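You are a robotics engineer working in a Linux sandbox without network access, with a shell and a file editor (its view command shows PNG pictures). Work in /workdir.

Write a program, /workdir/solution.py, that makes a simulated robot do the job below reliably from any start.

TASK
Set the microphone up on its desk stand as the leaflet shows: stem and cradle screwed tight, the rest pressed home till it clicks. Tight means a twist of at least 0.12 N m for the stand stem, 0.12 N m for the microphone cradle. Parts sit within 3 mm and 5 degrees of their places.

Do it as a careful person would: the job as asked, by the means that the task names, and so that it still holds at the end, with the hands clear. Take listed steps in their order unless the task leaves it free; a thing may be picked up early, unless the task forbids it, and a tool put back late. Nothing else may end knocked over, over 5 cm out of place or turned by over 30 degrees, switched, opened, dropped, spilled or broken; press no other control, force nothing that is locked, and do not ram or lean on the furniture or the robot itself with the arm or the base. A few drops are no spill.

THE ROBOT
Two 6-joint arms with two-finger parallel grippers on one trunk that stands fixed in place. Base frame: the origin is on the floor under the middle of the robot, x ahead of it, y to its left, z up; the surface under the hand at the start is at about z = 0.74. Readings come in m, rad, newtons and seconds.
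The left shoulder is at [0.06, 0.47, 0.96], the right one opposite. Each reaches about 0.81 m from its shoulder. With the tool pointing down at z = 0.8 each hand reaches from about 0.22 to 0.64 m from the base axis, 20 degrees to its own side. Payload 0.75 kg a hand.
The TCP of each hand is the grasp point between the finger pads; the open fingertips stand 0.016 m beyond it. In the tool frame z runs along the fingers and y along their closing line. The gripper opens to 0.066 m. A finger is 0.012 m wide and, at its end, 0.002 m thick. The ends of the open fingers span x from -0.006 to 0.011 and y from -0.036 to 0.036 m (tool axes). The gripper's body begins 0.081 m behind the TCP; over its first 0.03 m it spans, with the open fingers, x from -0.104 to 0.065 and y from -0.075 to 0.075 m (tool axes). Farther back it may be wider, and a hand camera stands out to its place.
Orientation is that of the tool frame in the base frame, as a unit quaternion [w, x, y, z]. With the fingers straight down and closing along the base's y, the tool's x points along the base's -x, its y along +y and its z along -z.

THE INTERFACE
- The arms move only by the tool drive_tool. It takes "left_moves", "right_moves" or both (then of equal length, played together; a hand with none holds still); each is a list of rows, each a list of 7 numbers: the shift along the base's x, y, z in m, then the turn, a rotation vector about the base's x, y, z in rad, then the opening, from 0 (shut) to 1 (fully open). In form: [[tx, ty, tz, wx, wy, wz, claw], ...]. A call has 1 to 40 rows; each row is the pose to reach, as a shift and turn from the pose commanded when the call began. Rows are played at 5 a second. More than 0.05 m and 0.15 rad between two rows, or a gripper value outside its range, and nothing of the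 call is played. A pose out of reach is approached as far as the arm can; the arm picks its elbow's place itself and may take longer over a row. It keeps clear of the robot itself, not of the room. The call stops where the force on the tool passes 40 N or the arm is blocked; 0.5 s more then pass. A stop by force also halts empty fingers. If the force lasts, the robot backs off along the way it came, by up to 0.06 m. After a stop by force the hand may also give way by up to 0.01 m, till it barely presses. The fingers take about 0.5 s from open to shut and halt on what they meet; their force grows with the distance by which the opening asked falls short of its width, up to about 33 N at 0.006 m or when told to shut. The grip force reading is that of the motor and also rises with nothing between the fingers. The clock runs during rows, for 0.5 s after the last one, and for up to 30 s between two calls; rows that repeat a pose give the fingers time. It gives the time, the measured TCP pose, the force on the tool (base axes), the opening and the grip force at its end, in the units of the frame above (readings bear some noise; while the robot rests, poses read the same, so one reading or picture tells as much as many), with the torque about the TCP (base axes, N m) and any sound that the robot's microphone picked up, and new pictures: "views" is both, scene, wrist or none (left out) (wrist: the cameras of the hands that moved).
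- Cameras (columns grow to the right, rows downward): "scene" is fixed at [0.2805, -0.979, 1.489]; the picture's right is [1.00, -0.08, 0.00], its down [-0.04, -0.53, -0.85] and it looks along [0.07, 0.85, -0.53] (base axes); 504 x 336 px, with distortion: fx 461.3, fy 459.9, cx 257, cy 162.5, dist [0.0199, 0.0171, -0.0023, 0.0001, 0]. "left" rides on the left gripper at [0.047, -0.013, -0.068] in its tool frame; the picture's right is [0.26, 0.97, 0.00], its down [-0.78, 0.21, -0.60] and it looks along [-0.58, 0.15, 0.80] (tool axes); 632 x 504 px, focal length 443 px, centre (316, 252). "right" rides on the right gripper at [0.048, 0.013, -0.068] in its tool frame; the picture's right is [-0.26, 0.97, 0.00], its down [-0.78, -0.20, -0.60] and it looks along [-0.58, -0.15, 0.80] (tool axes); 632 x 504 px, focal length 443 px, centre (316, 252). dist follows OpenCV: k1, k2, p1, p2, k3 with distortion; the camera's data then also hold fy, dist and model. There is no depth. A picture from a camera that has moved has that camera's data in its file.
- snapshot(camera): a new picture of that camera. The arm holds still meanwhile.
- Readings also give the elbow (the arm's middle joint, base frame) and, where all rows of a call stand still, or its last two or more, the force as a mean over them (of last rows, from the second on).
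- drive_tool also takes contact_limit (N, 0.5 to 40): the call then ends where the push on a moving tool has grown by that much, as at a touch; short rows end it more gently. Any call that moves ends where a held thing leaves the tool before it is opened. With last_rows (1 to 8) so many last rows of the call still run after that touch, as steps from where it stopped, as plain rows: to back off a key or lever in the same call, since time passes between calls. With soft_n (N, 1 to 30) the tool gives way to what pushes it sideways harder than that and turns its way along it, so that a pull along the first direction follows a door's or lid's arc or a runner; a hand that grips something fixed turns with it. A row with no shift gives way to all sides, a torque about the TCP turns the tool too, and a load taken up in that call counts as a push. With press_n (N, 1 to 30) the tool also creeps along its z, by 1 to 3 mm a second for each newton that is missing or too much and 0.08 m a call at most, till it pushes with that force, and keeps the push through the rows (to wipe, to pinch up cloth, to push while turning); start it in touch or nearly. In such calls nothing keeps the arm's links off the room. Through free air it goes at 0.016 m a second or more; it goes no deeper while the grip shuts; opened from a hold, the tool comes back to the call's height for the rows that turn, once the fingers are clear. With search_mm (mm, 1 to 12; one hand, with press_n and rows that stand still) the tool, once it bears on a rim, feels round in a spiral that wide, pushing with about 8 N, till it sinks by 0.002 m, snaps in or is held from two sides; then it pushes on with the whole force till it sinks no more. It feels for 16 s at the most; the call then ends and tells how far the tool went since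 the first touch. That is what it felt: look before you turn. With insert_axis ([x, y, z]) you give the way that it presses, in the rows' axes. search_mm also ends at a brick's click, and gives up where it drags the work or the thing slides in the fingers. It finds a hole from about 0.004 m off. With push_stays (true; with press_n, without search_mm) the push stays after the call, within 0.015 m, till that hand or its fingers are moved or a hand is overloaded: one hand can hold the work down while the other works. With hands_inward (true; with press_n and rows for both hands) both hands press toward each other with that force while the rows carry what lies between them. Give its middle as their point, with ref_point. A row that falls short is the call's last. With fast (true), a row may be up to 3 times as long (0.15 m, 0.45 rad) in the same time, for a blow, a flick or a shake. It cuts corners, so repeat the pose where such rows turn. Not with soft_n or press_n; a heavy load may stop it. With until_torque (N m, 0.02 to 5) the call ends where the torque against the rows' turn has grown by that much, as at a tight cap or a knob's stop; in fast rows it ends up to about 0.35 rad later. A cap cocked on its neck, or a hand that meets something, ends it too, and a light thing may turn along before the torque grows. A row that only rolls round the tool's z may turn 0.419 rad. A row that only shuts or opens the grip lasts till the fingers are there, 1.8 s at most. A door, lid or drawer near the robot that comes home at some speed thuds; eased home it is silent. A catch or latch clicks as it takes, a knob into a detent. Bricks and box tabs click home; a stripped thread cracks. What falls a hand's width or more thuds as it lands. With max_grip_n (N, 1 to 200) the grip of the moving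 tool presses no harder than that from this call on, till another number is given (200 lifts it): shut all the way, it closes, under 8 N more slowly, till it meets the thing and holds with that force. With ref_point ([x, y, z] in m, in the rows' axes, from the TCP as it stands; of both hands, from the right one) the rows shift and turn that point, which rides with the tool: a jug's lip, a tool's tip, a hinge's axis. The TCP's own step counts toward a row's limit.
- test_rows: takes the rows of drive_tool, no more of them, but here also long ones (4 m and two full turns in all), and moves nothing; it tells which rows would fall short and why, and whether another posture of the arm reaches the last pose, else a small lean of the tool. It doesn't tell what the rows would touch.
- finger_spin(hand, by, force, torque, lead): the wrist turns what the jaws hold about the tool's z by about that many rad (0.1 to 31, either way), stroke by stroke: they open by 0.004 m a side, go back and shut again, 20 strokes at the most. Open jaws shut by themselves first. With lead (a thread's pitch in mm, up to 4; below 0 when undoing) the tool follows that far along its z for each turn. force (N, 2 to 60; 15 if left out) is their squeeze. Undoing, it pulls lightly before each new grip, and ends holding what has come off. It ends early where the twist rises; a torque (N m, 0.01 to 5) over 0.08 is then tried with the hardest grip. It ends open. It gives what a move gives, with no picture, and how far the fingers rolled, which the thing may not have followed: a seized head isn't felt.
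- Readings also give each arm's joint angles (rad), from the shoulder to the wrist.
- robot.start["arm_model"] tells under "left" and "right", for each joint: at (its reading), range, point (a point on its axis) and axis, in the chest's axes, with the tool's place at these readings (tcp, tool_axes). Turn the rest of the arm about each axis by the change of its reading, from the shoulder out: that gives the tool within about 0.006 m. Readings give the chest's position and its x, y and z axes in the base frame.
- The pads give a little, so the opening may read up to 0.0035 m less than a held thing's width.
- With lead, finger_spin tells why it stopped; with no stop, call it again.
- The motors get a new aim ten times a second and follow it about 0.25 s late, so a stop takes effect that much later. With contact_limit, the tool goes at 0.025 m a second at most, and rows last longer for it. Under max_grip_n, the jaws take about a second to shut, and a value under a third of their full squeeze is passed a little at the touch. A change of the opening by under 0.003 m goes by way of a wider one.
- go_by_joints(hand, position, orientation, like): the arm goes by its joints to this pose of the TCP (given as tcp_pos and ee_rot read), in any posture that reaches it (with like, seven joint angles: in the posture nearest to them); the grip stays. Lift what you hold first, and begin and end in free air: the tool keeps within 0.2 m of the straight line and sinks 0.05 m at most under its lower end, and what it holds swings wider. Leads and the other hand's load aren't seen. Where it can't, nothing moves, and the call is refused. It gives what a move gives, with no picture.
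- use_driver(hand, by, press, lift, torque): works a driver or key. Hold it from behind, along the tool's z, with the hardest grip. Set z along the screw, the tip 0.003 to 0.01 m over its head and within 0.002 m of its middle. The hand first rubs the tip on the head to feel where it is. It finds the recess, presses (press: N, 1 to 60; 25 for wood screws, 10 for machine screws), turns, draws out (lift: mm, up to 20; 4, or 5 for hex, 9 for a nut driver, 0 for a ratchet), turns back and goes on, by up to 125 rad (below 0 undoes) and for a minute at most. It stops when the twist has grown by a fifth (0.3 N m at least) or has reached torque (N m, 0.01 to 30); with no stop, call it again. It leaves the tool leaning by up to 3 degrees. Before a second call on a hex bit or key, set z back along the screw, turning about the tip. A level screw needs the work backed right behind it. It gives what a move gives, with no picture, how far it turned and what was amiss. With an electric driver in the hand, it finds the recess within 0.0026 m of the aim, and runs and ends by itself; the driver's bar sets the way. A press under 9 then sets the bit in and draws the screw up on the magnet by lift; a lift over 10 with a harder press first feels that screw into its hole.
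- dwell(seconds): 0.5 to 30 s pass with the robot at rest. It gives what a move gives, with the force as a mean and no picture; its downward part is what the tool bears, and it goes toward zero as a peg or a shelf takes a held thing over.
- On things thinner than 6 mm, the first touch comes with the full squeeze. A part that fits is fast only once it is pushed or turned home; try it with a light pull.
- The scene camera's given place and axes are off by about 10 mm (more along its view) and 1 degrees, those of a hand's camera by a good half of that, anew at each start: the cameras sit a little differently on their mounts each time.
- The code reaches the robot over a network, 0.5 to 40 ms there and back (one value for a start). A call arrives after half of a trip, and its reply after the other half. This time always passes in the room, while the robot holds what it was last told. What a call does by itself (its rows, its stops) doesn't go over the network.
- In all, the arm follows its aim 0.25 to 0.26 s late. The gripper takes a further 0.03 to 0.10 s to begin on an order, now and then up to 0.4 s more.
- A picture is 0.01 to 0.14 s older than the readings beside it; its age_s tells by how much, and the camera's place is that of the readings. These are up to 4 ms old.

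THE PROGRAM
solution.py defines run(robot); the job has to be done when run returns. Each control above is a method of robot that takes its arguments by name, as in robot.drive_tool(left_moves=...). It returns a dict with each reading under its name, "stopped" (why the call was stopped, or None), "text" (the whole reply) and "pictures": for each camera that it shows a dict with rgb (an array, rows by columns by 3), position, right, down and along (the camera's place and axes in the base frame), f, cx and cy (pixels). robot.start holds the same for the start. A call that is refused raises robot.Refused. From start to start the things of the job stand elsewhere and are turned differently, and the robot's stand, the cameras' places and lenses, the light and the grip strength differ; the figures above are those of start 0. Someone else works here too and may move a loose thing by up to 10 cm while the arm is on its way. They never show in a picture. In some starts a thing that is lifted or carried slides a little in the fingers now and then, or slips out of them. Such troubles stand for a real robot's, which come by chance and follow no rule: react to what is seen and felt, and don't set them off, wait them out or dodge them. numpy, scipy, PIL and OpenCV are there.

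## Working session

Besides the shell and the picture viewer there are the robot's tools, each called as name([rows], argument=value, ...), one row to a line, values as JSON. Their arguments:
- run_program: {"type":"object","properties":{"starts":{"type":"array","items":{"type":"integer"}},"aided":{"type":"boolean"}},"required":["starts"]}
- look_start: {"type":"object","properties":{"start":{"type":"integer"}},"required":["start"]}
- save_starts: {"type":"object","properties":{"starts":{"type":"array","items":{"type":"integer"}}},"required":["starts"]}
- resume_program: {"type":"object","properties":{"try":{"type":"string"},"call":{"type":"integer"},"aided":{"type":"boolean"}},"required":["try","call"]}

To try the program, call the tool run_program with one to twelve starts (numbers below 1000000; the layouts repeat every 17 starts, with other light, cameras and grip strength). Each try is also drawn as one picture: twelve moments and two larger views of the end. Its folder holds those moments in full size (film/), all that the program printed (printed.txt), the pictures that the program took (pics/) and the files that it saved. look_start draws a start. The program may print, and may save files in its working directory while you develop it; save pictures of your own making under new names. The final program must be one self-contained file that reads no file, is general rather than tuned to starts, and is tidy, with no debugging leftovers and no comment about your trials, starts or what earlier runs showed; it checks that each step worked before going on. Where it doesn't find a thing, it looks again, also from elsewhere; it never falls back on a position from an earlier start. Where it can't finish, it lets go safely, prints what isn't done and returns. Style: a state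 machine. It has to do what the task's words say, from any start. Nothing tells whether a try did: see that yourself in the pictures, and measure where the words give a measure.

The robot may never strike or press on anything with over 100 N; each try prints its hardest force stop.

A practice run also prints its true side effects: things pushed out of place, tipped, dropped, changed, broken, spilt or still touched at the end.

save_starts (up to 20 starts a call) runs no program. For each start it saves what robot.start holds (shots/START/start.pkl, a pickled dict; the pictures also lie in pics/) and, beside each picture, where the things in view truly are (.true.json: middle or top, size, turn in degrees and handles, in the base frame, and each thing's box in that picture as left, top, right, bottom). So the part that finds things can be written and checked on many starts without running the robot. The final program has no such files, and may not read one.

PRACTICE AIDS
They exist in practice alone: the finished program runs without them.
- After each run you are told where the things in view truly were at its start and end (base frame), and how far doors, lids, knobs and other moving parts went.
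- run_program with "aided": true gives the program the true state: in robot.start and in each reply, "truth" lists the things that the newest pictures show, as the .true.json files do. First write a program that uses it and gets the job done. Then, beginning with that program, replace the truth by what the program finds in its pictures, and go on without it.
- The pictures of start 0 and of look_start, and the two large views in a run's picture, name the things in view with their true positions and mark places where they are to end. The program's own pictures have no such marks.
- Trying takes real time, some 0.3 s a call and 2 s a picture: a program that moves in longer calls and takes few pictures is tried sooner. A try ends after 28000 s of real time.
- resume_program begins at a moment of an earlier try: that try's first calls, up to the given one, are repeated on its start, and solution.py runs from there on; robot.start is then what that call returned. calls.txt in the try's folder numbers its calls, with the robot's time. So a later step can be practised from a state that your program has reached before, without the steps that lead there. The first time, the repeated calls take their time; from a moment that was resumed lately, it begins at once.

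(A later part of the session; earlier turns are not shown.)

```bash
cd /workdir; cat src/72_scout* src/74_plan*
```

```text
# ---------------------------------------------------------------- finding the things

WORK_MIDDLE = np.array([0.46, 0.0, TABLE])
WORK_SPAN = (0.24, 0.32)


def turned(step, end=2 * np.pi):
    return pose(R=spin(2, np.arange(0, end, step)))


class Scout:
    """Chooses where to look from, and finds the things."""

    def __init__(self, world, room, hands):
        self.world, self.room, self.hands = world, room, hands
        self.random = np.random.default_rng(2)

    def park(self, hand):
        side = np.sign(SHOULDER[hand.side][1])
        goal = hand.joints(pose((0.27, 0.47 * side, TABLE + 0.37), pointing(0, 0.1)), np.zeros(6))
        if np.abs(goal - hand.q).max() > 0.1:
            hand.travel(goal)

    def use(self, hand):
        """Gets the other hand out of the way."""
        for other in self.hands.values():
            if other is not hand:
                self.park(other)
        return hand

    def overviews(self, hand, aim, ranges, count=4000):
        """Clear postures from which the camera looks down at about the aim."""
        toward = aim - SHOULDER[hand.side]
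        heading = np.arctan2(toward[1], toward[0]) + self.random.uniform(-1.3, 1.3, count)
        along = pointing(heading, self.random.uniform(0.15, 0.85, count))[..., 2]
        R = pointing(heading, np.arccos(-along[:, 2]), self.random.uniform(-1.1, 1.1, count))
        R = R @ spin(2, yaw_of(self.world.mount(hand.side)))
        distance = self.random.uniform(*ranges, (count, 1))
        eyes = aim + self.random.normal(size=(count, 3)) * [0.2, 0.2, 0] * distance - along * distance
        Q = hand.joints(pose(eyes, R) @ inverse(self.world.mount(hand.side)), np.zeros(6))[eyes[:, 0] > 0.2]
        Q = Q[within_range(Q) & (Q[:, 4] > 0.35) & (np.abs(Q[:, 3]) < 1.3) & (Q[:, 2] > 0.55)][:600]
        return Q[self.room.clearance(hand.side, Q, hand.width, hand.load, extra=self.room.unsure()) > 0.025]

    def tour(self, hand, aim, cells, seen, count, ranges):
        """Takes pictures of the aim from unlike postures, covering the cells that were seen least."""
        Q = self.overviews(hand, aim, ranges)
        if not len(Q):
            return []
        tools = self.world.tool(hand.side, Q)
        covered = hand.sees(tools, cells)
        centred = hand.sees(tools, aim + grid([-0.05, 0.05], [-0.05, 0.05], [0.01])).mean(1)
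        views, weight = [], [2, 2, 1.5, 1.5, 1.5, 0.7]
        for _ in range(count):
            earlier = np.array([view.q for view in self.world.views[-20:] if view.side == hand.side] + [hand.q])
            unlike = np.linalg.norm((Q[:, None] - earlier) * weight, axis=2)
            gain = covered @ 0.5 ** seen / (0.5 ** seen).sum()
            best = np.argmax(2 * gain + 0.5 * np.minimum(unlike.min(1), 1.6) - 0.12 * unlike[:, -1] + 2 * centred)
            hand.travel(Q[best])
            views.append(hand.view())
            seen += covered[best]
        return views

    def survey(self):
        """Looks the table over with both hands, corrects the arms' readings and finds the things."""
        world = self.world
        world.forget()
        aim, views = WORK_MIDDLE, []
        offsets = grid(*(np.linspace(-s, s, 9) for s in WORK_SPAN), [0.03])
        seen = np.zeros(len(offsets))
        for hand in self.hands.values():
            self.use(hand).grip(FULL_OPENING)
            own = []
            for count in (2, 5):
                own += self.tour(hand, aim, aim * [0, 1, 0] + WORK_MIDDLE + offsets, seen, count, (0.34, 0.52))
                discs = [(world.camera(view) @ disc.T)[:3, 3] for view in views + own if (disc := world.spot_disc(view))]
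                aim = np.r_[np.median(discs, 0)[:2], TABLE] if discs else aim
            if not world.fit_mount(own):
                raise Trouble(f"the {hand.side} camera does not show its fingers")
            views += own
        agreed = world.anchor(views)
        if min(sum(view.side == side for view in agreed) for side in self.hands) < 4:
            raise Missing("base")
        place = world.where("base")[:3, 3]
        del world.things["base"]
        world.put("base", world.search(SHAPES["base"], views, turned(0.1), place[None])[0], spread=FRESH)
        world.observe(views)
        middle = WORK_MIDDLE + place * Y
        for name in ("shield", "cradle", "grille", "body", "stem"):
            world.lost[name] = middle, dict.fromkeys([name] + ["holder"] * (name == "shield"), pose())
            self.adopt(name, views, self.best_fit(name, views, [self.standing(name, views, middle, WORK_SPAN)]), CLEARLY_SEEN)
        world.observe(views, (3,))
        self.room.map_clutter(views)

    def standing(self, name, views, middle, span):
        """The likeliest pose of a thing that stands upright within span of the middle, and what it rests on."""
        world = self.world
        rough = SHAPES[{"shield": "rod", "base": "disc"}.get(name, name)]
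        T, = world.search(rough, views, pose()[None], world.free_places(middle, span, 0.004))
        if rough is not SHAPES[name]:
            T, = world.search(SHAPES[name], views, turned(0.05), T[:3, 3] + grid(*[[-0.002, 0, 0.002]] * 2, [0]))
        return T, ON_TABLE if T[2, 3] == TABLE else FALLEN

    def guesses(self, name, views, middle, span):
        """The ways in which a missing thing may have come to rest: upright, in its holder, on the stand or fallen."""
        world, shape = self.world, SHAPES[name]
        yield self.standing(name, views, middle, span)
        if name == "shield" and "holder" in world.things:
            yield world.where("holder"), ON_STAND
        if name in PARTS and "base" in world.things and PARTS[name].partner in world.group("base"):
            heights = grid([0], [0], np.arange(0, PARTS[name].entry + 0.003, 0.002))
            yield world.search(shape, views, world.where("base")[None] @ PARTS[name].seat, heights)[0], ON_STAND
        for pitch in FALLEN_PITCHES.get(name, ()):
            stances = turned(0.26 if pitch < np.pi else 7) @ shape.stance(pitch)
            for T in world.search(shape, views, stances, world.free_places(middle, span, 0.006), 5, 6):
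                yield world.polish(shape, views, T, self.random), FALLEN

    def best_fit(self, name, views, guesses):
        """Fits a missing thing to the views from each guess. Returns the best fit's quality, pose and rest."""
        world, fits = self.world, []
        known = dict(world.things)
        for T, rest in guesses:
            self.suppose(name, views, T, rest)
            fits.append((world.shows(views, name) or 0, world.where(name), rest))
            world.things = dict(known)
        world.observe(views, (4,))
        return max(fits, key=lambda fit: fit[0])

    def suppose(self, name, views, T, rest):
        world = self.world
        world.put(name, T, rest, spread=FRESH if rest == ON_TABLE else 4)
        for other, offset in world.lost[name][1].items():
            if rest == ON_TABLE or name == "base":
                world.fix(other, name, offset)
        world.observe(views, (5, 4))

    def adopt(self, name, views, fit, least):
        """Notes a missing thing's place if the fit's quality is at least so good."""
        if fit[0] > least:
            self.suppose(name, views, *fit[1:])
            del self.world.lost[name]
        return fit[0] > least

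    def look_round(self, name, aim, span, count, ranges, turn=0):
        """Takes pictures of the table about an aim and fits a missing thing to them. Returns the views and the fit."""
        hands = sorted(self.hands.values(), key=lambda hand: (bool(hand.load), np.linalg.norm(SHOULDER[hand.side] - aim)))
        cells = aim + grid(*[np.linspace(-span, span, 7)] * 2, [0.03])
        views = self.tour(self.use(hands[turn]), aim, cells, np.zeros(len(cells)), count, ranges)
        if not views:
            return views, (0,)
        self.world.observe(views)
        return views, self.best_fit(name, views, self.guesses(name, views, aim, (span, span)))

    def find(self, name):
        """Looks for a missing thing, from farther afield each time, and checks from close by what looks like it."""
        middle = np.r_[self.world.lost[name][0][:2], TABLE]
        for attempt, span in enumerate((0.15, 0.22, 0.35)):
            views, fit = self.look_round(name, middle, span, 3 + attempt, (0.3 + 0.03 * attempt, 0.48), attempt % 2)
            if fit[0] > SEEN:
                place = apply(fit[1], SHAPES[name].height / 2 * Z[None])[0]
                self.world.lost[name] = np.r_[place[:2], self.world.lost[name][0][2]], self.world.lost[name][1]
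                if fit[0] < SURELY_SEEN or fit[2] == FALLEN:
                    near = 0.18 + SHAPES[name].height / 2
                    close, check = self.look_round(name, np.r_[place[:2], TABLE], 0.036, 3, (near, near + 0.1))
                    views, fit = views + close, check if close else fit
                if self.adopt(name, views, fit, (SEEN + CLEARLY_SEEN) / 2):
                    return self.room.map_clutter(views)
        raise NotFound(f"the {name} cannot be found")

    def inspect(self, name):
        """Looks at a part on the stand from two sides, and whether the things about are still in their places."""
        world, T = self.world, self.world.where(name)
        hand = min(self.hands.values(), key=lambda hand: np.linalg.norm(hand.tool[:3, 3] - T[:3, 3]))
        hand.grip(FULL_OPENING)
        points = np.vstack([T[:3, 3] + grid([0], [0], [0, 0.05]), apply(world.where("base"), grid([-0.04, 0.06], [-0.04, 0.04], [0.01]))])
        views = self.tour(hand, points[:3].mean(0), points, np.zeros(len(points)), 2, (0.24, 0.34))
        if not views:
            raise Trouble(f"the {name} cannot be looked at")
        self.fit(views[0], "base", name)
        world.observe(views, (4, 3))
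        if (world.shows(views, name) or 0) < SEEN:
            raise Missing(name)
        for other in set(world.things) - {"holder", name, *world.group("base")}:
            if (world.shows(views, other) or 1) < SEEN / 2:
                world.lose(other, world.where(other)[:3, 3])

    def peek(self, hand, T, name, points):
        """Looks at points of a thing from the clear pose nearest to a tool pose that has them in view."""
        shift = self.random.normal(size=(3000, 3)) * self.random.uniform(0, 0.06, (3000, 1))
        pitch, yaw = self.random.uniform(-0.1, 0.7, 3000), self.random.normal(size=3000) * 0.15
        tools = pose(T[:3, 3] + shift, spin(2, yaw) @ T[:3, :3] @ spin(1, pitch))
        Q = hand.joints(tools, hand.joints(T, np.zeros(6)))
        score = hand.sees(tools, points).mean(1) - 3 * np.linalg.norm(shift, axis=1) - 0.4 * np.hypot(pitch, yaw)
        best = np.argsort(np.where(within_range(Q) & (Q[:, 2] > 0.5), -score, 9))[:400]
        clear = self.room.clearance(hand.side, Q[best], hand.width, hand.load) > 0.015
        if not clear.any():
            raise Trouble(f"the {name} cannot be looked at")
        hand.travel(Q[best[clear][0]])
        self.glance(hand, name)

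    def glance(self, hand, *names):
        """Takes a close picture and fits a thing to it, and the others named if they are in view."""
        self.fit(hand.view(), *names)

    def fit(self, view, *names):
        for name in names:
            if (name == names[0] or self.world.in_view(view, name)) and not self.world.refit(view, name):
                raise Missing(name)
# ---------------------------------------------------------------- choosing a hand and a grasp

HEADINGS, ROLLS = np.arange(72) * np.pi / 36, np.linspace(-2.7, 2.7, 55)
BACK_OFF, HIGH_BACK_OFF, LIFT, HOVER = 0.06, 0.08, 0.04, 0.016
SOCKET = np.array([0.0601, 0, 0.028])
HIGHEST_SEATING_GRIP, LONGEST_STROKE = 0.113, 2.9


@dataclass(frozen=True)
class Grip:
    """A way to hold a part: at a height on its axis, the tool tilted from straight above and short of its full depth."""
    height: float
    tilt: float
    cost: float
    short: float = 0.0

    def holds(self):
        return backed(grasps(Z * self.height, HEADINGS, self.tilt), self.short)


def usual_grips(height, *tilts):
    return [Grip(height, tilt, 0.12 * i) for i, tilt in enumerate(tilts)]


def spare_grips(height, short):
    """Grips for a part that has fallen over, with the camera on either side of it."""
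    return [Grip(height, sign * tilt, 0.4 + 0.6 * tilt - 0.2 * sign, short)
            for sign in (1, -1) for tilt in (0.9, 1.05, 1.25, 1.4, 1.57, 1.75, 1.9, 2.1, 2.3)]


@dataclass(frozen=True)
class Part:
    """A part's place in the base's axes, and how it is gripped.

    Lowered on to its partner, it can meet the rim at entry over its seat, and is past the rim at inside.
    """
    partner: str
    seat: np.ndarray
    entry: float
    inside: float
    grips: list
    turning_height: float = None


PARTS = {
    "stem": Part("base", pose(Z * 0.021), 0.0089, 0.0058,
                 usual_grips(0.04, 0, 0.3, 0.6, 0.9, 1.2) + spare_grips(0.046, 0.003), 0.014),
    "cradle": Part("stem", pose(Z * 0.0908), 0.0102, 0.0067,
                   usual_grips(0.029, 0, 0.3, 0.6, 0.9) + spare_grips(0.027, 0.002), 0.028),
    "body": Part("cradle", pose(Z * 0.112), 0.026, 0.02, usual_grips(0.062, 0.6, 0.3, 0.9, 1.2) + spare_grips(0.06, 0.002)),
    "grille": Part("body", pose(Z * 0.197), 0.034, 0.024, usual_grips(0.024, 0.6, 0.9, 0.3) + spare_grips(0.026, 0.002)),
    "shield": Part("base", pose((0.0601, 0, 0.013)), 0.014, 0.009,
                   usual_grips(0.078, 1.25, 1.4) + usual_grips(0.128, 1.25, 1.4) + spare_grips(0.051, 0.006)),
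}


def grasps(point, headings, tilt):
    """Tool poses, in a thing's axes, that have a point of it between the pads."""
    return pose(point, pointing(headings, tilt)) @ pose(-PAD)


def width_in(name, hold):
    """The width of a thing where a tool pose in its axes has it between the pads."""
    return SHAPES[name].width(apply(hold, PAD[None])[0, 2])


def opening_for(name, hold, fallen=False):
    return min(FULL_OPENING, width_in(name, hold) + (GAP if fallen else 0.03))


def backed(tools, distance=BACK_OFF):
    return tools @ pose(-distance * Z)


def standing_off(tools, distance=BACK_OFF):
    """Poses short of a grasp from which the camera has the thing well in view."""
    return tools @ pose((0.018, 0, -distance))


def ease(Q):
    """How easy postures are, up to 1: under 0 at a joint's end, at full stretch or with a straight wrist."""
    margin = np.minimum(Q - JOINT_LOW, JOINT_HIGH - Q).min(-1)
    worst = np.min([margin / 0.25 - 0.2, (Q[..., 2] - 0.48) / 0.35, (np.abs(Q[..., 4]) - 0.15) / 0.35], 0)
    return np.nan_to_num(np.minimum(worst, 1), nan=-1)


class Planner:
    """Rates the ways to take hold of things and to bring them to their places."""

    def __init__(self, world, room, hands):
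        self.world, self.room, self.hands = world, room, hands

    def rate(self, hand, tools, passed, width, touching, load=None, extra=Solids()):
        """How good each tool pose is to work at (not at all up to 0), given the poses passed on the way."""
        Q = hand.joints(tools, np.zeros(6))
        score = ease(Q)
        for T in (tools, *passed):
            good = score > 0
            P = hand.joints(T[good], Q[good])
            free = self.room.clearance(hand.side, P, width, load, touching, extra)
            score[good] = np.min([score[good], (free - 0.002) / 0.016, ease(P) + 0.4], 0)
        return np.where(score > 0, score + 0.2 * np.nan_to_num(np.cos(Q[:, 3] / 2) * np.cos(Q[:, 5] / 2)), -9)

    def rate_picks(self, hand, name, T, holds):
        """Rates taking up a part that is at T with each of some holds of one grip."""
        tools = T @ holds
        passed = standing_off(tools), backed(tools, BACK_OFF / 2), shifted(tools, LIFT * Z)
        return self.rate(hand, tools, passed, opening_for(name, holds[0], lean_of(T) > 0.5), (name, "table"))

    def rate_places(self, hand, name, hold, turns):
        """Rates seating a part that is held in one way, turned about its axis by each of the turns."""
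        part = PARTS[name]
        if hold[2, 3] > HIGHEST_SEATING_GRIP:
            return np.full(len(turns), -9.0)
        tools = self.world.where("base") @ part.seat @ pose(R=spin(2, turns)) @ hold
        above = shifted(tools, Z * (part.entry + HOVER))
        score = self.rate(hand, tools, [above, backed(tools), backed(tools, BACK_OFF / 2)], opening_for(name, hold), (name,))
        carried = self.rate(hand, above, [], width_in(name, hold), (part.partner, "base"), (name, inverse(hold)))
        return np.minimum(score, carried + 0.3)

    def seatable(self, hand, name, grip):
        """How good each hold of a grip is for seating a part. Only the shield cannot be turned freely."""
        score = self.rate_places(hand, name, grip.holds()[0], HEADINGS)
        return np.maximum(score, np.roll(score, 36)) if name == "shield" else np.full(len(score), score.max())

    def ways(self, name):
        return [(hand, grip) for hand in self.hands.values() for grip in PARTS[name].grips]

    def best_pick(self, name, T, ways, seatable):
        """The best of some ways to take up a part that is at T, as its score, hand and hold.

        A hold that cannot seat the part is the last choice, unless it leaves room below for the other hand.
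        """
        options = [(-np.inf, None, None)]
        for hand, grip in ways:
            holds = grip.holds()
            picks = self.rate_picks(hand, name, T, holds)
            if picks.max() > 0:
                places = seatable(hand, name, grip)
                direct = np.minimum(picks, places) + 0.2 * (picks + places) - grip.cost
                score = np.where(places > 0, direct, 0.7 * picks - 5 * (grip.height < HIGHEST_SEATING_GRIP))
                options += [(score[i], hand, holds[i]) for i in np.flatnonzero(picks > 0)]
        return max(options, key=lambda option: option[0])

    def pick(self, name):
        _, hand, hold = self.best_pick(name, self.world.where(name), self.ways(name), self.seatable)
        if not hand:
            raise Trouble(f"no hand can take up the {name}")
        return hand, hold

    def place(self, hand, name):
        """The best turn about its axis with which to seat a held part, or None."""
        turns = np.array([0, np.pi]) if name == "shield" else HEADINGS
        score = self.rate_places(hand, name, inverse(self.world.where(name)), turns)
        return pose(R=spin(2, turns[score.argmax()])) if score.max() > 0 else None

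    def put_down(self, hand, name):
        """A free place and a stance for a held part, if possible one from which it can be taken up for seating."""
        world, shape, held = self.world, SHAPES[name], self.world.where(name)
        hold, pitch = inverse(held), FALLEN_PITCHES[name][0]
        level = pose(R=spin(2, np.array([0, np.pi]) + (name != "shield") * np.arctan2(hold[0, 1], hold[1, 1])))
        stances = np.array([*shape.stance(pitch) @ level] + [pose()] * (name != "shield"))
        cells = np.r_[world.where("base")[:2, 3] * [0, 1], 0] + WORK_MIDDLE + grid(*(np.arange(-s, s, 0.04) for s in WORK_SPAN), [0])
        poses = shifted((turned(0.52)[:, None] @ stances).reshape(-1, 1, 4, 4), cells).reshape(-1, 4, 4)
        tools = poses @ hold
        score = self.rate(hand, tools, [shifted(tools, LIFT * Z), backed(tools)], opening_for(name, hold, True), ("table",), (name, held))
        good = np.flatnonzero(score > max(0, 0.7 * score.max()))
        if not len(good):
            raise Trouble(f"there is no place to put the {name} down")
        seatable = functools.cache(self.seatable)
        ways = [(taker, grip) for taker, grip in self.ways(name) if seatable(taker, name, grip).max() > 0]
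        some = poses[self.room.random.permutation(good)[:30]]
        return max(some, key=lambda T: self.best_pick(name, T, ways, seatable)[0])

    def hand_over(self, giver, taker, name):
        """A posture in which the giver holds a part out, and the hold with which the other hand takes it, or None."""
        world, held = self.world, self.world.where(name)
        grips = PARTS[name].grips[:2]
        holds = np.vstack([grip.holds() for grip in grips])
        places = np.concatenate([self.seatable(taker, name, grip) for grip in grips])
        holds, places = holds[places > 0], places[places > 0]
        if not len(holds):
            return None
        cells = grid([0.34, 0.4, 0.46], np.arange(-0.15, 0.16, 0.05), [0.86, 0.94, 1.02], HEADINGS[::3])
        poses = pose(cells[:, :3], spin(2, cells[:, 3]))
        tools = poses @ inverse(held)
        giving = np.minimum(self.rate(giver, tools, [backed(tools)], 0.04, (), (name, held)), 1)
        reaching = ease(taker.joints(poses[:, None] @ holds, np.zeros(6)))
        apart = -((poses[:, None] @ holds)[..., :3, 2] * tools[:, None, :3, 2]).sum(-1)
        promise = np.minimum(giving[:, None], np.minimum(reaching, places)) + 0.5 * np.minimum(apart, 0.7)
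        options = []
        for i in np.argsort(-promise.max(1))[:25]:
            q = giver.joints(tools[i], np.zeros(6))
            if giving[i] > 0:
                extra = self.room.arm_solids(giver.side, q, 0.04) + SHAPES[name].solids.placed(poses[i])
                clear = self.rate(taker, standing_off(poses[i] @ holds), [], 0.04, (), extra=extra)
                taking = self.rate(taker, poses[i] @ holds, [], 0.04, (), extra=self.room.arm_solids(giver.side, q, 0.04))
                score = np.min([clear, taking, places], 0) + 0.1 * places
                options.append((min(score.max(), giving[i] + 0.1), q, holds[score.argmax()]))
        best = max(options, key=lambda option: option[0], default=[0])
        return best[1:] if best[0] > 0 else None

    def upright_posture(self, hand, name, T):
        height = PARTS[name].turning_height + PAD[2]
        return hand.joints(pose(T[..., :3, 3] + Z * height, pointing(0, 0)), np.zeros(6)) * [1, 1, 1, 1, 1, 0]

    def roll_room(self, hand, name):
        """For each of the ROLLS, the room that an upright hand has at a part on the stand, and on its way there."""
        Q = self.upright_posture(hand, name, self.world.where(name)) + np.outer(ROLLS, np.eye(6)[5])
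        if ease(Q).max() <= 0:
            return np.zeros((2, len(Q)))
        T, width = self.world.tool(hand.side, Q), SHAPES[name].width(PARTS[name].turning_height) + GAP
        passed = T, backed(T, HIGH_BACK_OFF / 2), backed(T, HIGH_BACK_OFF), standing_off(T, HIGH_BACK_OFF)
        free = [np.where(within_range(P), self.room.clearance(hand.side, P, width, None, (name, "base", "stem")), 1)
                for P in hand.joints(np.array(passed), Q)]
        return free[0], np.min(free, 0)

    def stroke(self, name):
        """A hand that can turn a part on the stand far with its tool upright, or None.

        With it come the first and the last roll of a stroke, and the roll at which to come and go.
        """
        rooms = {hand: self.roll_room(hand, name) for hand in self.hands.values()}
        for margin, least in ((0.015, 18), (0.008, 12), (0.003, 6)):
            for hand, (free, overhead) in rooms.items():
                labels, _ = ndimage.label(free > margin)
                span = labels == np.bincount(labels, labels > 0).argmax()
                if labels.any() and span.sum() >= least and overhead[span].max() > margin:
                    rolls = ROLLS[span]
                    spare = max(0, rolls[-1] - rolls[0] - LONGEST_STROKE) / 2
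                    way_in = np.minimum(overhead[span], 0.03) - 0.002 * np.abs(rolls - rolls[0] - spare)
                    return hand, rolls[0] + spare, rolls[-1] - spare, rolls[way_in.argmax()]
        return None

    def upright_ease(self, T):
        """How easily the better hand gets upright over the cradle's seat, for poses of the base."""
        return np.max([ease(self.upright_posture(hand, "cradle", shifted(T @ PARTS["cradle"].seat, 0.007 * Z)))
                       for hand in self.hands.values()], 0)

    def base_shift(self):
        """The least shift of the base over free table that brings it within easy reach of an upright hand."""
        T, others = self.world.where("base"), self.world.solids(self.world.group("base"))
        shifts = grid(np.arange(-0.15, 0.1501, 0.005), np.arange(-0.15, 0.1501, 0.005), [0])
        length = np.linalg.norm(shifts, axis=1)
        free = np.min([others.distance(apply(T, np.array([[x, 0, 0.01]])) + part * shifts) - radius
                       for x, radius in ((0, 0.055), (0.06, 0.016)) for part in (0.25, 0.5, 0.75, 1)], 0)
        easy = self.upright_ease(shifted(T, shifts))
        score = np.minimum(easy, 0.6) + 15 * np.minimum(free, 0.02) - 4 * length - 40 * np.maximum(length - 0.04, 0)
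        score[(easy < 0.15) | (free < 0.004)] = -np.inf
        if not np.isfinite(score.max()):
            raise Trouble("the base cannot be brought within reach")
        return shifts[score.argmax()]

    def drag(self, shift):
        """The best hand and grasp on the base's socket for shifting the base."""
        holds = np.vstack([grasps(SOCKET, HEADINGS[::18], tilt) for tilt in (0.1, 0.35, 0.6, 0.85)])
        tools = self.world.where("base") @ holds
        passed = standing_off(tools), shifted(tools, shift), shifted(backed(tools), shift)
        scores = {hand: self.rate(hand, tools, passed, width_in("base", holds[0]) + GAP, ("base",)) for hand in self.hands.values()}
        hand = max(scores, key=lambda hand: scores[hand].max())
        if scores[hand].max() <= 0:
            raise Trouble("no hand can take hold of the base")
        return hand, holds[scores[hand].argmax()]
```

```bash
cd /workdir; cat src/80_job*; cat dev/harness.py; cat dev/z6.py; cat mk.sh
```

```text
# ---------------------------------------------------------------- the job

LOOSE, ENTERED, FAST, CHECKED = "not put on", "put on but not fast", "fast but not checked", "done"
STIFF_TWIST, TIGHT_TWIST, AMPLE_TWIST = 0.09, 0.19, 0.33
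MOST_TROUBLES = 12


class Job:
    """The state machine. Each state is a method that returns the next state; the last returns None."""

    def __init__(self, robot):
        self.robot, self.world = robot, World()
        self.room = Room(self.world)
        self.hands = {side: Hand(robot, side, self.world, self.room) for side in ("right", "left")}
        for side, hand in self.hands.items():
            self.world.add(View(side, robot.start["pictures"][side], hand.q, hand.width))
        self.scout = Scout(self.world, self.room, self.hands)
        self.planner = Planner(self.world, self.room, self.hands)
        self.stage = dict.fromkeys(PARTS, LOOSE)
        self.name = self.hand = self.turn = self.missing = None
        self.stiff = False
        self.troubles = dict.fromkeys([None, *PARTS], 0)

    def run(self):
        state = self.survey
        while state:
            try:
                state = state()
            except Exception as trouble:
                print("Trouble:", trouble)
                self.missing = getattr(trouble, "missing", self.missing)
                self.troubles[self.name] += getattr(trouble, "weight", 1)
                state = self.recover if self.troubles[self.name] < 2 * MOST_TROUBLES else self.finish

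    # ---- helpers

    @property
    def part(self):
        return PARTS[self.name]

    @property
    def opening(self):
        """How far the fingers open to let go of the held part."""
        return opening_for(self.name, inverse(self.world.where(self.name)))

    def seat(self):
        return self.world.where("base") @ self.part.seat

    def off_seat(self):
        """The part's pose in the axes of its seat."""
        T, side = self.world.where(self.name), self.world.held_by(self.name)
        return inverse(self.seat()) @ (self.hands[side].tool @ T if side else T)

    def aim(self, height):
        """The tool pose that has the held part at a height over its seat."""
        return self.seat() @ pose(height * Z) @ self.turn @ inverse(self.world.where(self.name))

    def reach_for(self, hand, name, hold, opening, distance=BACK_OFF):
        """Brings the open fingers round a thing, looking at it from close by first."""
        hand.grip(opening)
        hand.travel(hand.joints(hand.eased(standing_off(self.world.where(name) @ hold, distance)), np.zeros(6)))
        self.scout.glance(hand, name)
        hand.move(hand.eased(backed(self.world.where(name) @ hold, distance / 2)))
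        hand.settle(self.world.where(name) @ hold, PAD, within=2 * MM)

    def close_on(self, hand, name, hold):
        """Looks once more, centres the fingers and grips."""
        self.scout.glance(hand, name)
        hand.settle(self.world.where(name) @ hold, PAD)
        hand.grip(0)
        if not -0.0045 < hand.width - width_in(name, hold) < 0.002:
            raise Trouble(f"the fingers did not close on the {name}")

    def take_over(self, hand):
        """Notes that the part now goes with the hand."""
        self.hand = hand
        self.world.put(self.name, inverse(hand.tool) @ self.world.where(self.name), IN_HAND, hand.side)

    def lower(self, height, most):
        """Lowers the held part to a height over its seat. Where it stays, the push grows up to a force."""
        hand, force = self.hand, 0.2
        for _ in range(25):
            before = self.off_seat()[2, 3]
            if before < height or force > most or hand.clicked:
                break
            hand.expect_free(hand.follow([hand.joints(self.aim(before - 0.004))], force, hold=2))
            force = force + 2 if self.off_seat()[2, 3] > before - MM else max(0.2, force - 2)

    def let_go(self):
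        hand, opening = self.hand, self.opening
        hand.push(0.5)
        self.world.put(self.name, self.seat() @ pose(self.off_seat()[2, 3] * Z) @ self.turn, ON_STAND)
        hand.grip(opening)
        hand.back_off(BACK_OFF)

    def set_down(self):
        """Puts the held part on a free spot of the table."""
        hand, held = self.scout.use(self.hand), self.world.where(self.name)
        T = self.planner.put_down(hand, self.name)
        hand.travel(hand.joints(shifted(T @ inverse(held), LIFT * Z), np.zeros(6)))
        self.scout.glance(hand, self.name)
        held = self.world.where(self.name)
        hand.settle(shifted(T @ inverse(held), 0.005 * Z), held[:3, 3], 2 * MM, 0.006)
        hand.follow([hand.joints(shifted(T @ inverse(held), -MM * Z))], 2, hold=2)
        self.world.put(self.name, shifted(T, ((hand.tool @ held)[:3, 3] - T[:3, 3]) * [1, 1, 0]),
                       ON_TABLE if lean_of(T) < 0.1 else FALLEN, spread=2)
        hand.grip(opening_for(self.name, inverse(held), True))
        hand.back_off(BACK_OFF)

    # ---- states

    def survey(self):
        self.scout.survey()
        return self.choose

    def choose(self):
        """Picks the next step from what is done and what is in hand."""
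        self.name = next((name for name, stage in self.stage.items() if stage != CHECKED), None)
        if not self.name or self.troubles[self.name] > MOST_TROUBLES:
            return self.finish
        if self.world.lost:
            return self.find
        if self.world.held_by(self.name):
            return self.enter
        stage = self.stage[self.name]
        if stage == FAST:
            return self.check
        if self.part.turning_height and self.planner.upright_ease(self.world.where("base")) < 0.2 * (stage == LOOSE):
            return self.draw_base_near
        return self.screw if stage == ENTERED and self.part.turning_height else self.pick

    def find(self):
        for name in sorted(self.world.lost, key=lambda name: name != "base"):
            self.scout.find(name)
        if self.world.rest(self.name) != ON_STAND:
            self.stage[self.name] = LOOSE
        return self.choose

    def draw_base_near(self):
        """Slides the base a little, so that an upright hand reaches over it."""
        world, shift = self.world, self.planner.base_shift()
        hand, hold = self.planner.drag(shift)
        opening = width_in("base", hold) + GAP
        self.reach_for(self.scout.use(hand), "base", hold, opening)
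        self.close_on(hand, "base", hold)
        start = hand.tool
        hand.settle(shifted(start, shift), step=0.004, within=1.5 * MM)
        for name in ["base"] + [self.name] * (world.rest(self.name) == ON_STAND):
            world.renew(name, hand.tool @ inverse(start) @ world.where(name))
        hand.grip(opening)
        hand.back_off(BACK_OFF)
        self.scout.glance(hand, "base")
        return self.choose

    def pick(self):
        hand, hold = self.planner.pick(self.name)
        opening = opening_for(self.name, hold, lean_of(self.world.where(self.name)) > 0.5)
        self.reach_for(self.scout.use(hand), self.name, hold, opening)
        self.close_on(hand, self.name, hold)
        self.take_over(hand)
        if self.stage[self.name] == ENTERED:
            self.turn = pose(R=spin(2, yaw_of(self.off_seat())))
            return self.press
        hand.move(shifted(hand.tool, LIFT * Z), step=0.006)
        self.scout.glance(hand, self.name)
        return self.enter

    def put_down(self):
        """Puts the part down in order to take it up in a better way."""
        self.troubles[self.name] += 1
        self.set_down()
        return self.choose

    def hand_over(self):
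        giver, opening = self.hand, self.opening
        taker = next(hand for hand in self.hands.values() if hand is not giver)
        if not (plan := self.planner.hand_over(giver, taker, self.name)):
            return self.put_down
        posture, hold = plan
        giver.travel(posture)
        self.scout.glance(giver, self.name)
        held = self.world.things[self.name]
        self.world.put(self.name, giver.tool @ self.world.where(self.name), IN_HAND, spread=2)
        try:
            self.reach_for(taker, self.name, hold, opening_for(self.name, hold))
            self.close_on(taker, self.name, hold)
        except Exception as trouble:
            self.world.things[self.name] = held
            raise Trouble(f"the {self.name} was not handed over: {trouble}")
        giver.grip(opening)
        self.take_over(taker)
        giver.back_off(BACK_OFF)
        self.scout.glance(taker, self.name)
        self.troubles[self.name] += 1
        return self.choose

    def enter(self):
        """Lines the held part up over its partner and lowers it past the rim."""
        hand, part, glance = self.hand, self.part, self.scout.glance
        self.turn = self.planner.place(hand, self.name)
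        if self.turn is None:
            return self.hand_over if self.name == "shield" else self.put_down
        mouth = apply(self.seat(), grid([-0.012, 0.012], [-0.012, 0.012], part.entry + np.array([-0.02, -0.01, 0])))
        self.scout.peek(self.scout.use(hand), self.aim(part.entry + HOVER), "base", mouth)
        hand.travel(hand.joints(self.aim(part.entry + HOVER)))
        hand.clicked = False
        glance(hand, self.name, "base")
        for attempt in range(4):
            for _ in range(3):
                hand.settle(self.aim(part.entry + 4 * MM), self.world.where(self.name)[:3, 3], 0.8 * MM, 0.004)
                glance(hand, self.name, "base")
                if np.linalg.norm(self.off_seat()[:2, 3]) < 1.2 * MM:
                    break
            self.lower(part.inside - 2 * MM, 3)
            if attempt:
                hand.feel_in()
            glance(hand, self.name, "base")
            if self.off_seat()[2, 3] < (part.entry + part.inside) / 2 - 0.3 * MM:
                self.stage[self.name] = ENTERED
                return self.start_thread if part.turning_height else self.press
            hand.move(shifted(hand.tool, 0.005 * Z))
        raise Trouble(f"the {self.name} does not go on")

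    def start_thread(self):
        """Gives the part its first bit of a turn, so that it stays on when let go."""
        hand, height = self.hand, self.off_seat()[2, 3]
        turns = self.turn @ pose(R=spin(2, -0.07 * np.arange(9)))
        tools = self.seat() @ pose(height * Z) @ turns @ inverse(self.world.where(self.name))
        passed = backed(tools), backed(tools, BACK_OFF / 2)
        good = self.planner.rate(hand, tools, passed, self.opening, (self.name,)) > 0.15
        count = max(1, np.argmin(np.r_[good & within_range(hand.joints(tools)), False]))
        hand.follow(hand.joints(tools[:count]), 4)
        self.turn, self.stiff = turns[count - 1], False
        self.let_go()
        return self.choose

    def screw(self):
        """Turns the part down stroke by stroke with an upright hand, till it is tight."""
        stroke = self.planner.stroke(self.name)
        if not stroke:
            return self.draw_base_near
        hand, first, last, way_in = stroke
        width = SHAPES[self.name].width(self.part.turning_height)
        opening = min(width + GAP, FULL_OPENING)

        def hold(roll):
            T = self.world.where(self.name)
            q = self.planner.upright_posture(hand, self.name, T) + [0, 0, 0, 0, 0, roll]
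            return inverse(T) @ self.world.tool(hand.side, q) @ pose(-1.5 * MM * X)

        self.reach_for(self.scout.use(hand), self.name, hold(way_in), opening, HIGH_BACK_OFF)
        for _ in range(int(45 / (last - first))):
            hand.roll(first - hand.q[5], 0.3)
            self.scout.glance(hand, self.name, "base")
            hand.settle(self.world.where(self.name) @ hold(first), PAD)
            hand.grip(0)
            if abs(hand.width - width) > 0.0045:
                raise Trouble(f"the fingers did not close on the {self.name}")
            if not self.stiff:
                hand.push(6)
                self.stiff = bool(hand.roll(last - first, 0.1, until_torque=0.1)["stopped"])
            tight = self.stiff and self.tighten(hand, last + 0.1)
            hand.push(0.5)
            hand.grip(opening)
            if tight:
                self.stage[self.name] = FAST
                hand.roll(way_in - hand.q[5], 0.3)
                hand.back_off(HIGH_BACK_OFF)
                return self.check
        raise Trouble(f"the {self.name} does not come tight")

    def tighten(self, hand, last):
        """Twists on in small steps up to the last roll, pressing the base to the table. Returns whether it is tight."""
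        hand.push(10)
        twists = [0, 0]
        while hand.q[5] < last:
            hand.roll(0.05, 0.1, hold=3)
            twists.append(hand.twist)
            if np.mean(twists[-2:]) > AMPLE_TWIST or sum(twist > TIGHT_TWIST for twist in twists) >= 8:
                return True
            if len(twists) > 7 and np.mean(twists[-4:]) < STIFF_TWIST:
                self.stiff = False
                break
        return False

    def press(self):
        """Pushes the part down till it clicks."""
        self.lower(-0.02, 20)
        self.hand.push(6)
        self.let_go()
        if not self.hand.clicked and self.troubles[self.name] < 2:
            raise Trouble(f"the {self.name} did not click")
        self.stage[self.name] = FAST
        return self.check

    def check(self):
        """Looks whether the part sits in its place."""
        self.scout.inspect(self.name)
        T = self.off_seat()
        if np.linalg.norm(T[:3, 3]) > 2.5 * MM or lean_of(T) > 0.07:
            self.stage[self.name] = ENTERED
            raise Trouble(f"the {self.name} is not in its place")
        self.world.fix(self.name, "base", self.part.seat)
        self.stage[self.name] = CHECKED
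        return self.choose

    def recover(self):
        """Gets the hands clear after a failed step and notes what has gone missing."""
        world, name = self.world, self.name
        if name is None:
            return self.survey
        for hand in sorted(self.hands.values(), key=lambda hand: bool(hand.load)):
            if hand.load:
                hand.grip(0)
            if hand.has_dropped:
                place = (hand.tool @ hand.load[1])[:3, 3]
                world.lose(name, np.r_[place[:2], TABLE])
                self.stage[name] = LOOSE
            if not hand.load:
                hand.clear_out()
            elif self.stage[name] == ENTERED:
                self.let_go()
            else:
                hand.withdraw(0.03 * Z)
        stand = ["base", name] if world.rest(name) == ON_STAND else []
        for missing in stand if self.missing in stand else [self.missing]:
            if missing in world.things and not world.held_by(missing):
                world.lose(missing, world.where(missing)[:3, 3])
        self.missing = None
        return self.choose

    def finish(self):
        """Puts down what is still held, takes the hands away and tells how the job stands."""
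        for hand in sorted(self.hands.values(), key=lambda hand: not hand.load):
            steps = [self.set_down, hand.lower_load, hand.clear_out] if hand.load else []
            for step in steps + [lambda: self.scout.park(hand)]:
                try:
                    step()
                except Exception as trouble:
                    print("Trouble:", trouble)
        left = [f"the {name} is {stage}" for name, stage in self.stage.items() if stage != CHECKED]
        print("Not done: " + "; ".join(left) + "." if left else "The microphone is set up.")


def run(robot):
    Job(robot).run()


import pickle, time, os, traceback
np.set_printoptions(precision=4, suppress=True, linewidth=170)
VERBOSE=0;LOGF=open('log.txt','w')
NAMES={'stand stem':'stem','microphone body':'body','mesh grille':'grille','microphone cradle':'cradle','stand base':'base','shield holder':'holder','pop shield':'shield'}
def say(*a): print(*a,file=LOGF,flush=True)
class Spy:
    def __init__(s,robot): s.r=robot;s.start=robot.start;s.Refused=robot.Refused;s.n=0;s.log=[];s.truth={};s.clock=0
    def __getattr__(s,name):
        f=getattr(s.r,name)
        def call(**k):
            r=f(**k);s.n+=1;s.clock=r.get('clock',s.clock)
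            for t in r.get('truth') or []: s.truth[NAMES.get(t['name'],t['name'])]=t
            s.log.append((name,k,{a:b for a,b in r.items() if a!='pictures'}))
            if r.get('stopped') or r.get('heard'): say('  !',s.n,r.get('stopped'),r.get('heard'))
            return r
        return call
def overlay(w,v,names):
    im=(255*(v.rgb[...,::-1]/255.)**.7).astype(np.uint8).copy()
    for n in names:
        T=w.before_camera(v,n)
        for u in v.project(apply(T,w.edges(v,n,T)[0])):
            if (abs(u)<2000).all(): cv2.circle(im,tuple((u+.5).astype(int).tolist()),1,(0,255,0),-1)
    return np.ascontiguousarray(im[::-1,::-1])
def instrument(job,spy):
    w=job.world;os.makedirs('ov',exist_ok=True)
    def state(n):
        f=getattr(job,n)
        def g(*a):
            say('==',spy.n,'t%.0f'%spy.clock,n,job.name,job.hand and job.hand.side,*a)
            try: return f(*a)
            except Trouble as t: say('  TROUBLE',t);raise
            except Exception: print(traceback.format_exc()[-700:]);raise
        setattr(job,n,g)
    for n in 'survey find draw_base_near pick hand_over enter start_thread screw press check recover finish put_down give_up'.split():
        if hasattr(job,n): state(n)
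    sh=w.shows
    def shows(v,n):
        r=sh(v,n);r and r>.2 and say('  shows',n,len(v),round(r,2),w.where(n)[:3,3].round(3),np.degrees(lean_of(w.where(n))).round());return r
    w.shows=shows
    fit=job.scout.fit
    def fit2(view,*names):
        old={n:w.where(n) for n in names};k=w.views.index(view)
        try: fit(view,*names)
        finally:
            out=[]
            for n in names:
                seen=view.sightings.get(w.things[n][0]);d=untwist(inverse(old[n])@w.where(n))
                out.append('%s %s'%(n,seen and 'q%.2f/%d d%s%s'%(seen.quality,seen.count,(d[:3]*1e3).round(1),np.degrees(d[3:]).round(1)+0)))
                t=spy.truth.get(n)
            if job.name in names and 'base' in names:
                T=job.off_seat();out.append('off%s l%.1f'%((T[:3,3]*1e3).round(1),np.degrees(lean_of(T))))
                t=spy.truth.get(job.name)
                if t: out.append('T%s %s'%(t['centre'],t.get('tilt')))
            say('  v%d c%d'%(k,spy.n),view.side[0],*out)
            cv2.imwrite('ov/%03d.jpg'%k,overlay(w,view,names))
    job.scout.fit=fit2
    for h in job.hands.values():
        def wrap_(h,n,show):
            f=getattr(h,n)
            def g(*a,**k):
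                r=f(*a,**k);s=show(h,a,k)
                if s: say('    ',n,s)
                return r
            setattr(h,n,g)
        wrap_(h,'move',lambda h,a,k:VERBOSE and 'err %s dq %s lead %s'%(((h.tool[:3,3]-a[0][:3,3])*1e3).round(1),((h.q-h.joints(a[0]))*1e3).round(1),((h.lead-h.slack(h.q)[0])*1e3).round(1)))
        wrap_(h,'grip',lambda h,a,k:a[0]==0 and 'w%.4f'%h.width)
        wrap_(h,'roll',lambda h,a,k:a[0]>0 and '%.2f q6 %.2f tw %.3f Fz %.1f'%(a[0],h.q[5],h.twist,h.force[2]))
        wrap_(h,'follow',lambda h,a,k:len(a)>1 and job.name in w.things and a[1] not in(.5,6,10) and 'F%g Fz %.1f off%s'%(a[1],h.force[2],(job.off_seat()[:3,3]*1e3).round(1)))
def run(robot):
    spy=Spy(robot);t=time.process_time();job=Job(spy);instrument(job,spy);w=job.world
    try: MAIN(job,spy)
    except Exception: print(traceback.format_exc()[-900:])
    print(spy.n,'calls, cpu %.0f'%(time.process_time()-t),[s for s in job.stage.values()])
    V=[dict(side=v.side,q=v.q,width=v.width,on_tool=v.on_tool,rgb=np.asarray(v.rgb).astype(np.uint8),focal=v.focal) for v in w.views]
    pickle.dump(dict(views=V,log=spy.log,x=w.x[:36],things={n:w.where(n) for n in w.things},clutter=job.room.clutter,mounts=w.mounts),open('state.pkl','wb'))
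def MAIN(job,spy): job.run()
DROP=('stem','cradle','body','grille','shield')
def MAIN(job,spy):
    w=job.world;done=set();pick=job.pick;rng=np.random.default_rng(int(abs(job.hands['left'].q[0])*1e4))
    h=job.hands['left'];s0=chain('left',h.q)[0]
    for q2 in (1.17,1.19,1.205,1.215):
        T=chain('left',np.array([-.7,q2,.9,0,.3,0]))[0]
        r=spy.r.test_rows(left_moves=[[*map(float,T[:3,3]-s0[:3,3]),*map(float,unrot(T[:3,:3]@s0[:3,:3].T)),1]]);say('q2',q2,r['text'][:150])
    def pick2():
        nxt=pick();hand=job.hand
        if job.name in DROP and job.name not in done and job.stage[job.name]==LOOSE:
            done.add(job.name);T=hand.tool
            if job.name!='shield':
                hand.move(hand.eased(pose(T[:3,3]+.01*Z,T[:3,:3]@spin(1,rng.uniform(.3,.45))@spin(0,rng.uniform(-.2,.2)))))
            hand.grip(min(.066,hand.width+.008));hand.grip(0);spy.snapshot(camera='scene');t=spy.truth[job.name];say('  DROPPED',job.name,t['centre'],t.get('tilt'),hand.width)
            raise Trouble('dropped on purpose')
        return nxt
    job.pick=pick2;job.run()
#!/bin/sh
cd /workdir; for f in src/*.py; do cat $f; printf '\n\n'; done | head -c -2 > final.py
cat final.py dev/harness.py "$@" > solution.py; python -m py_compile solution.py
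```

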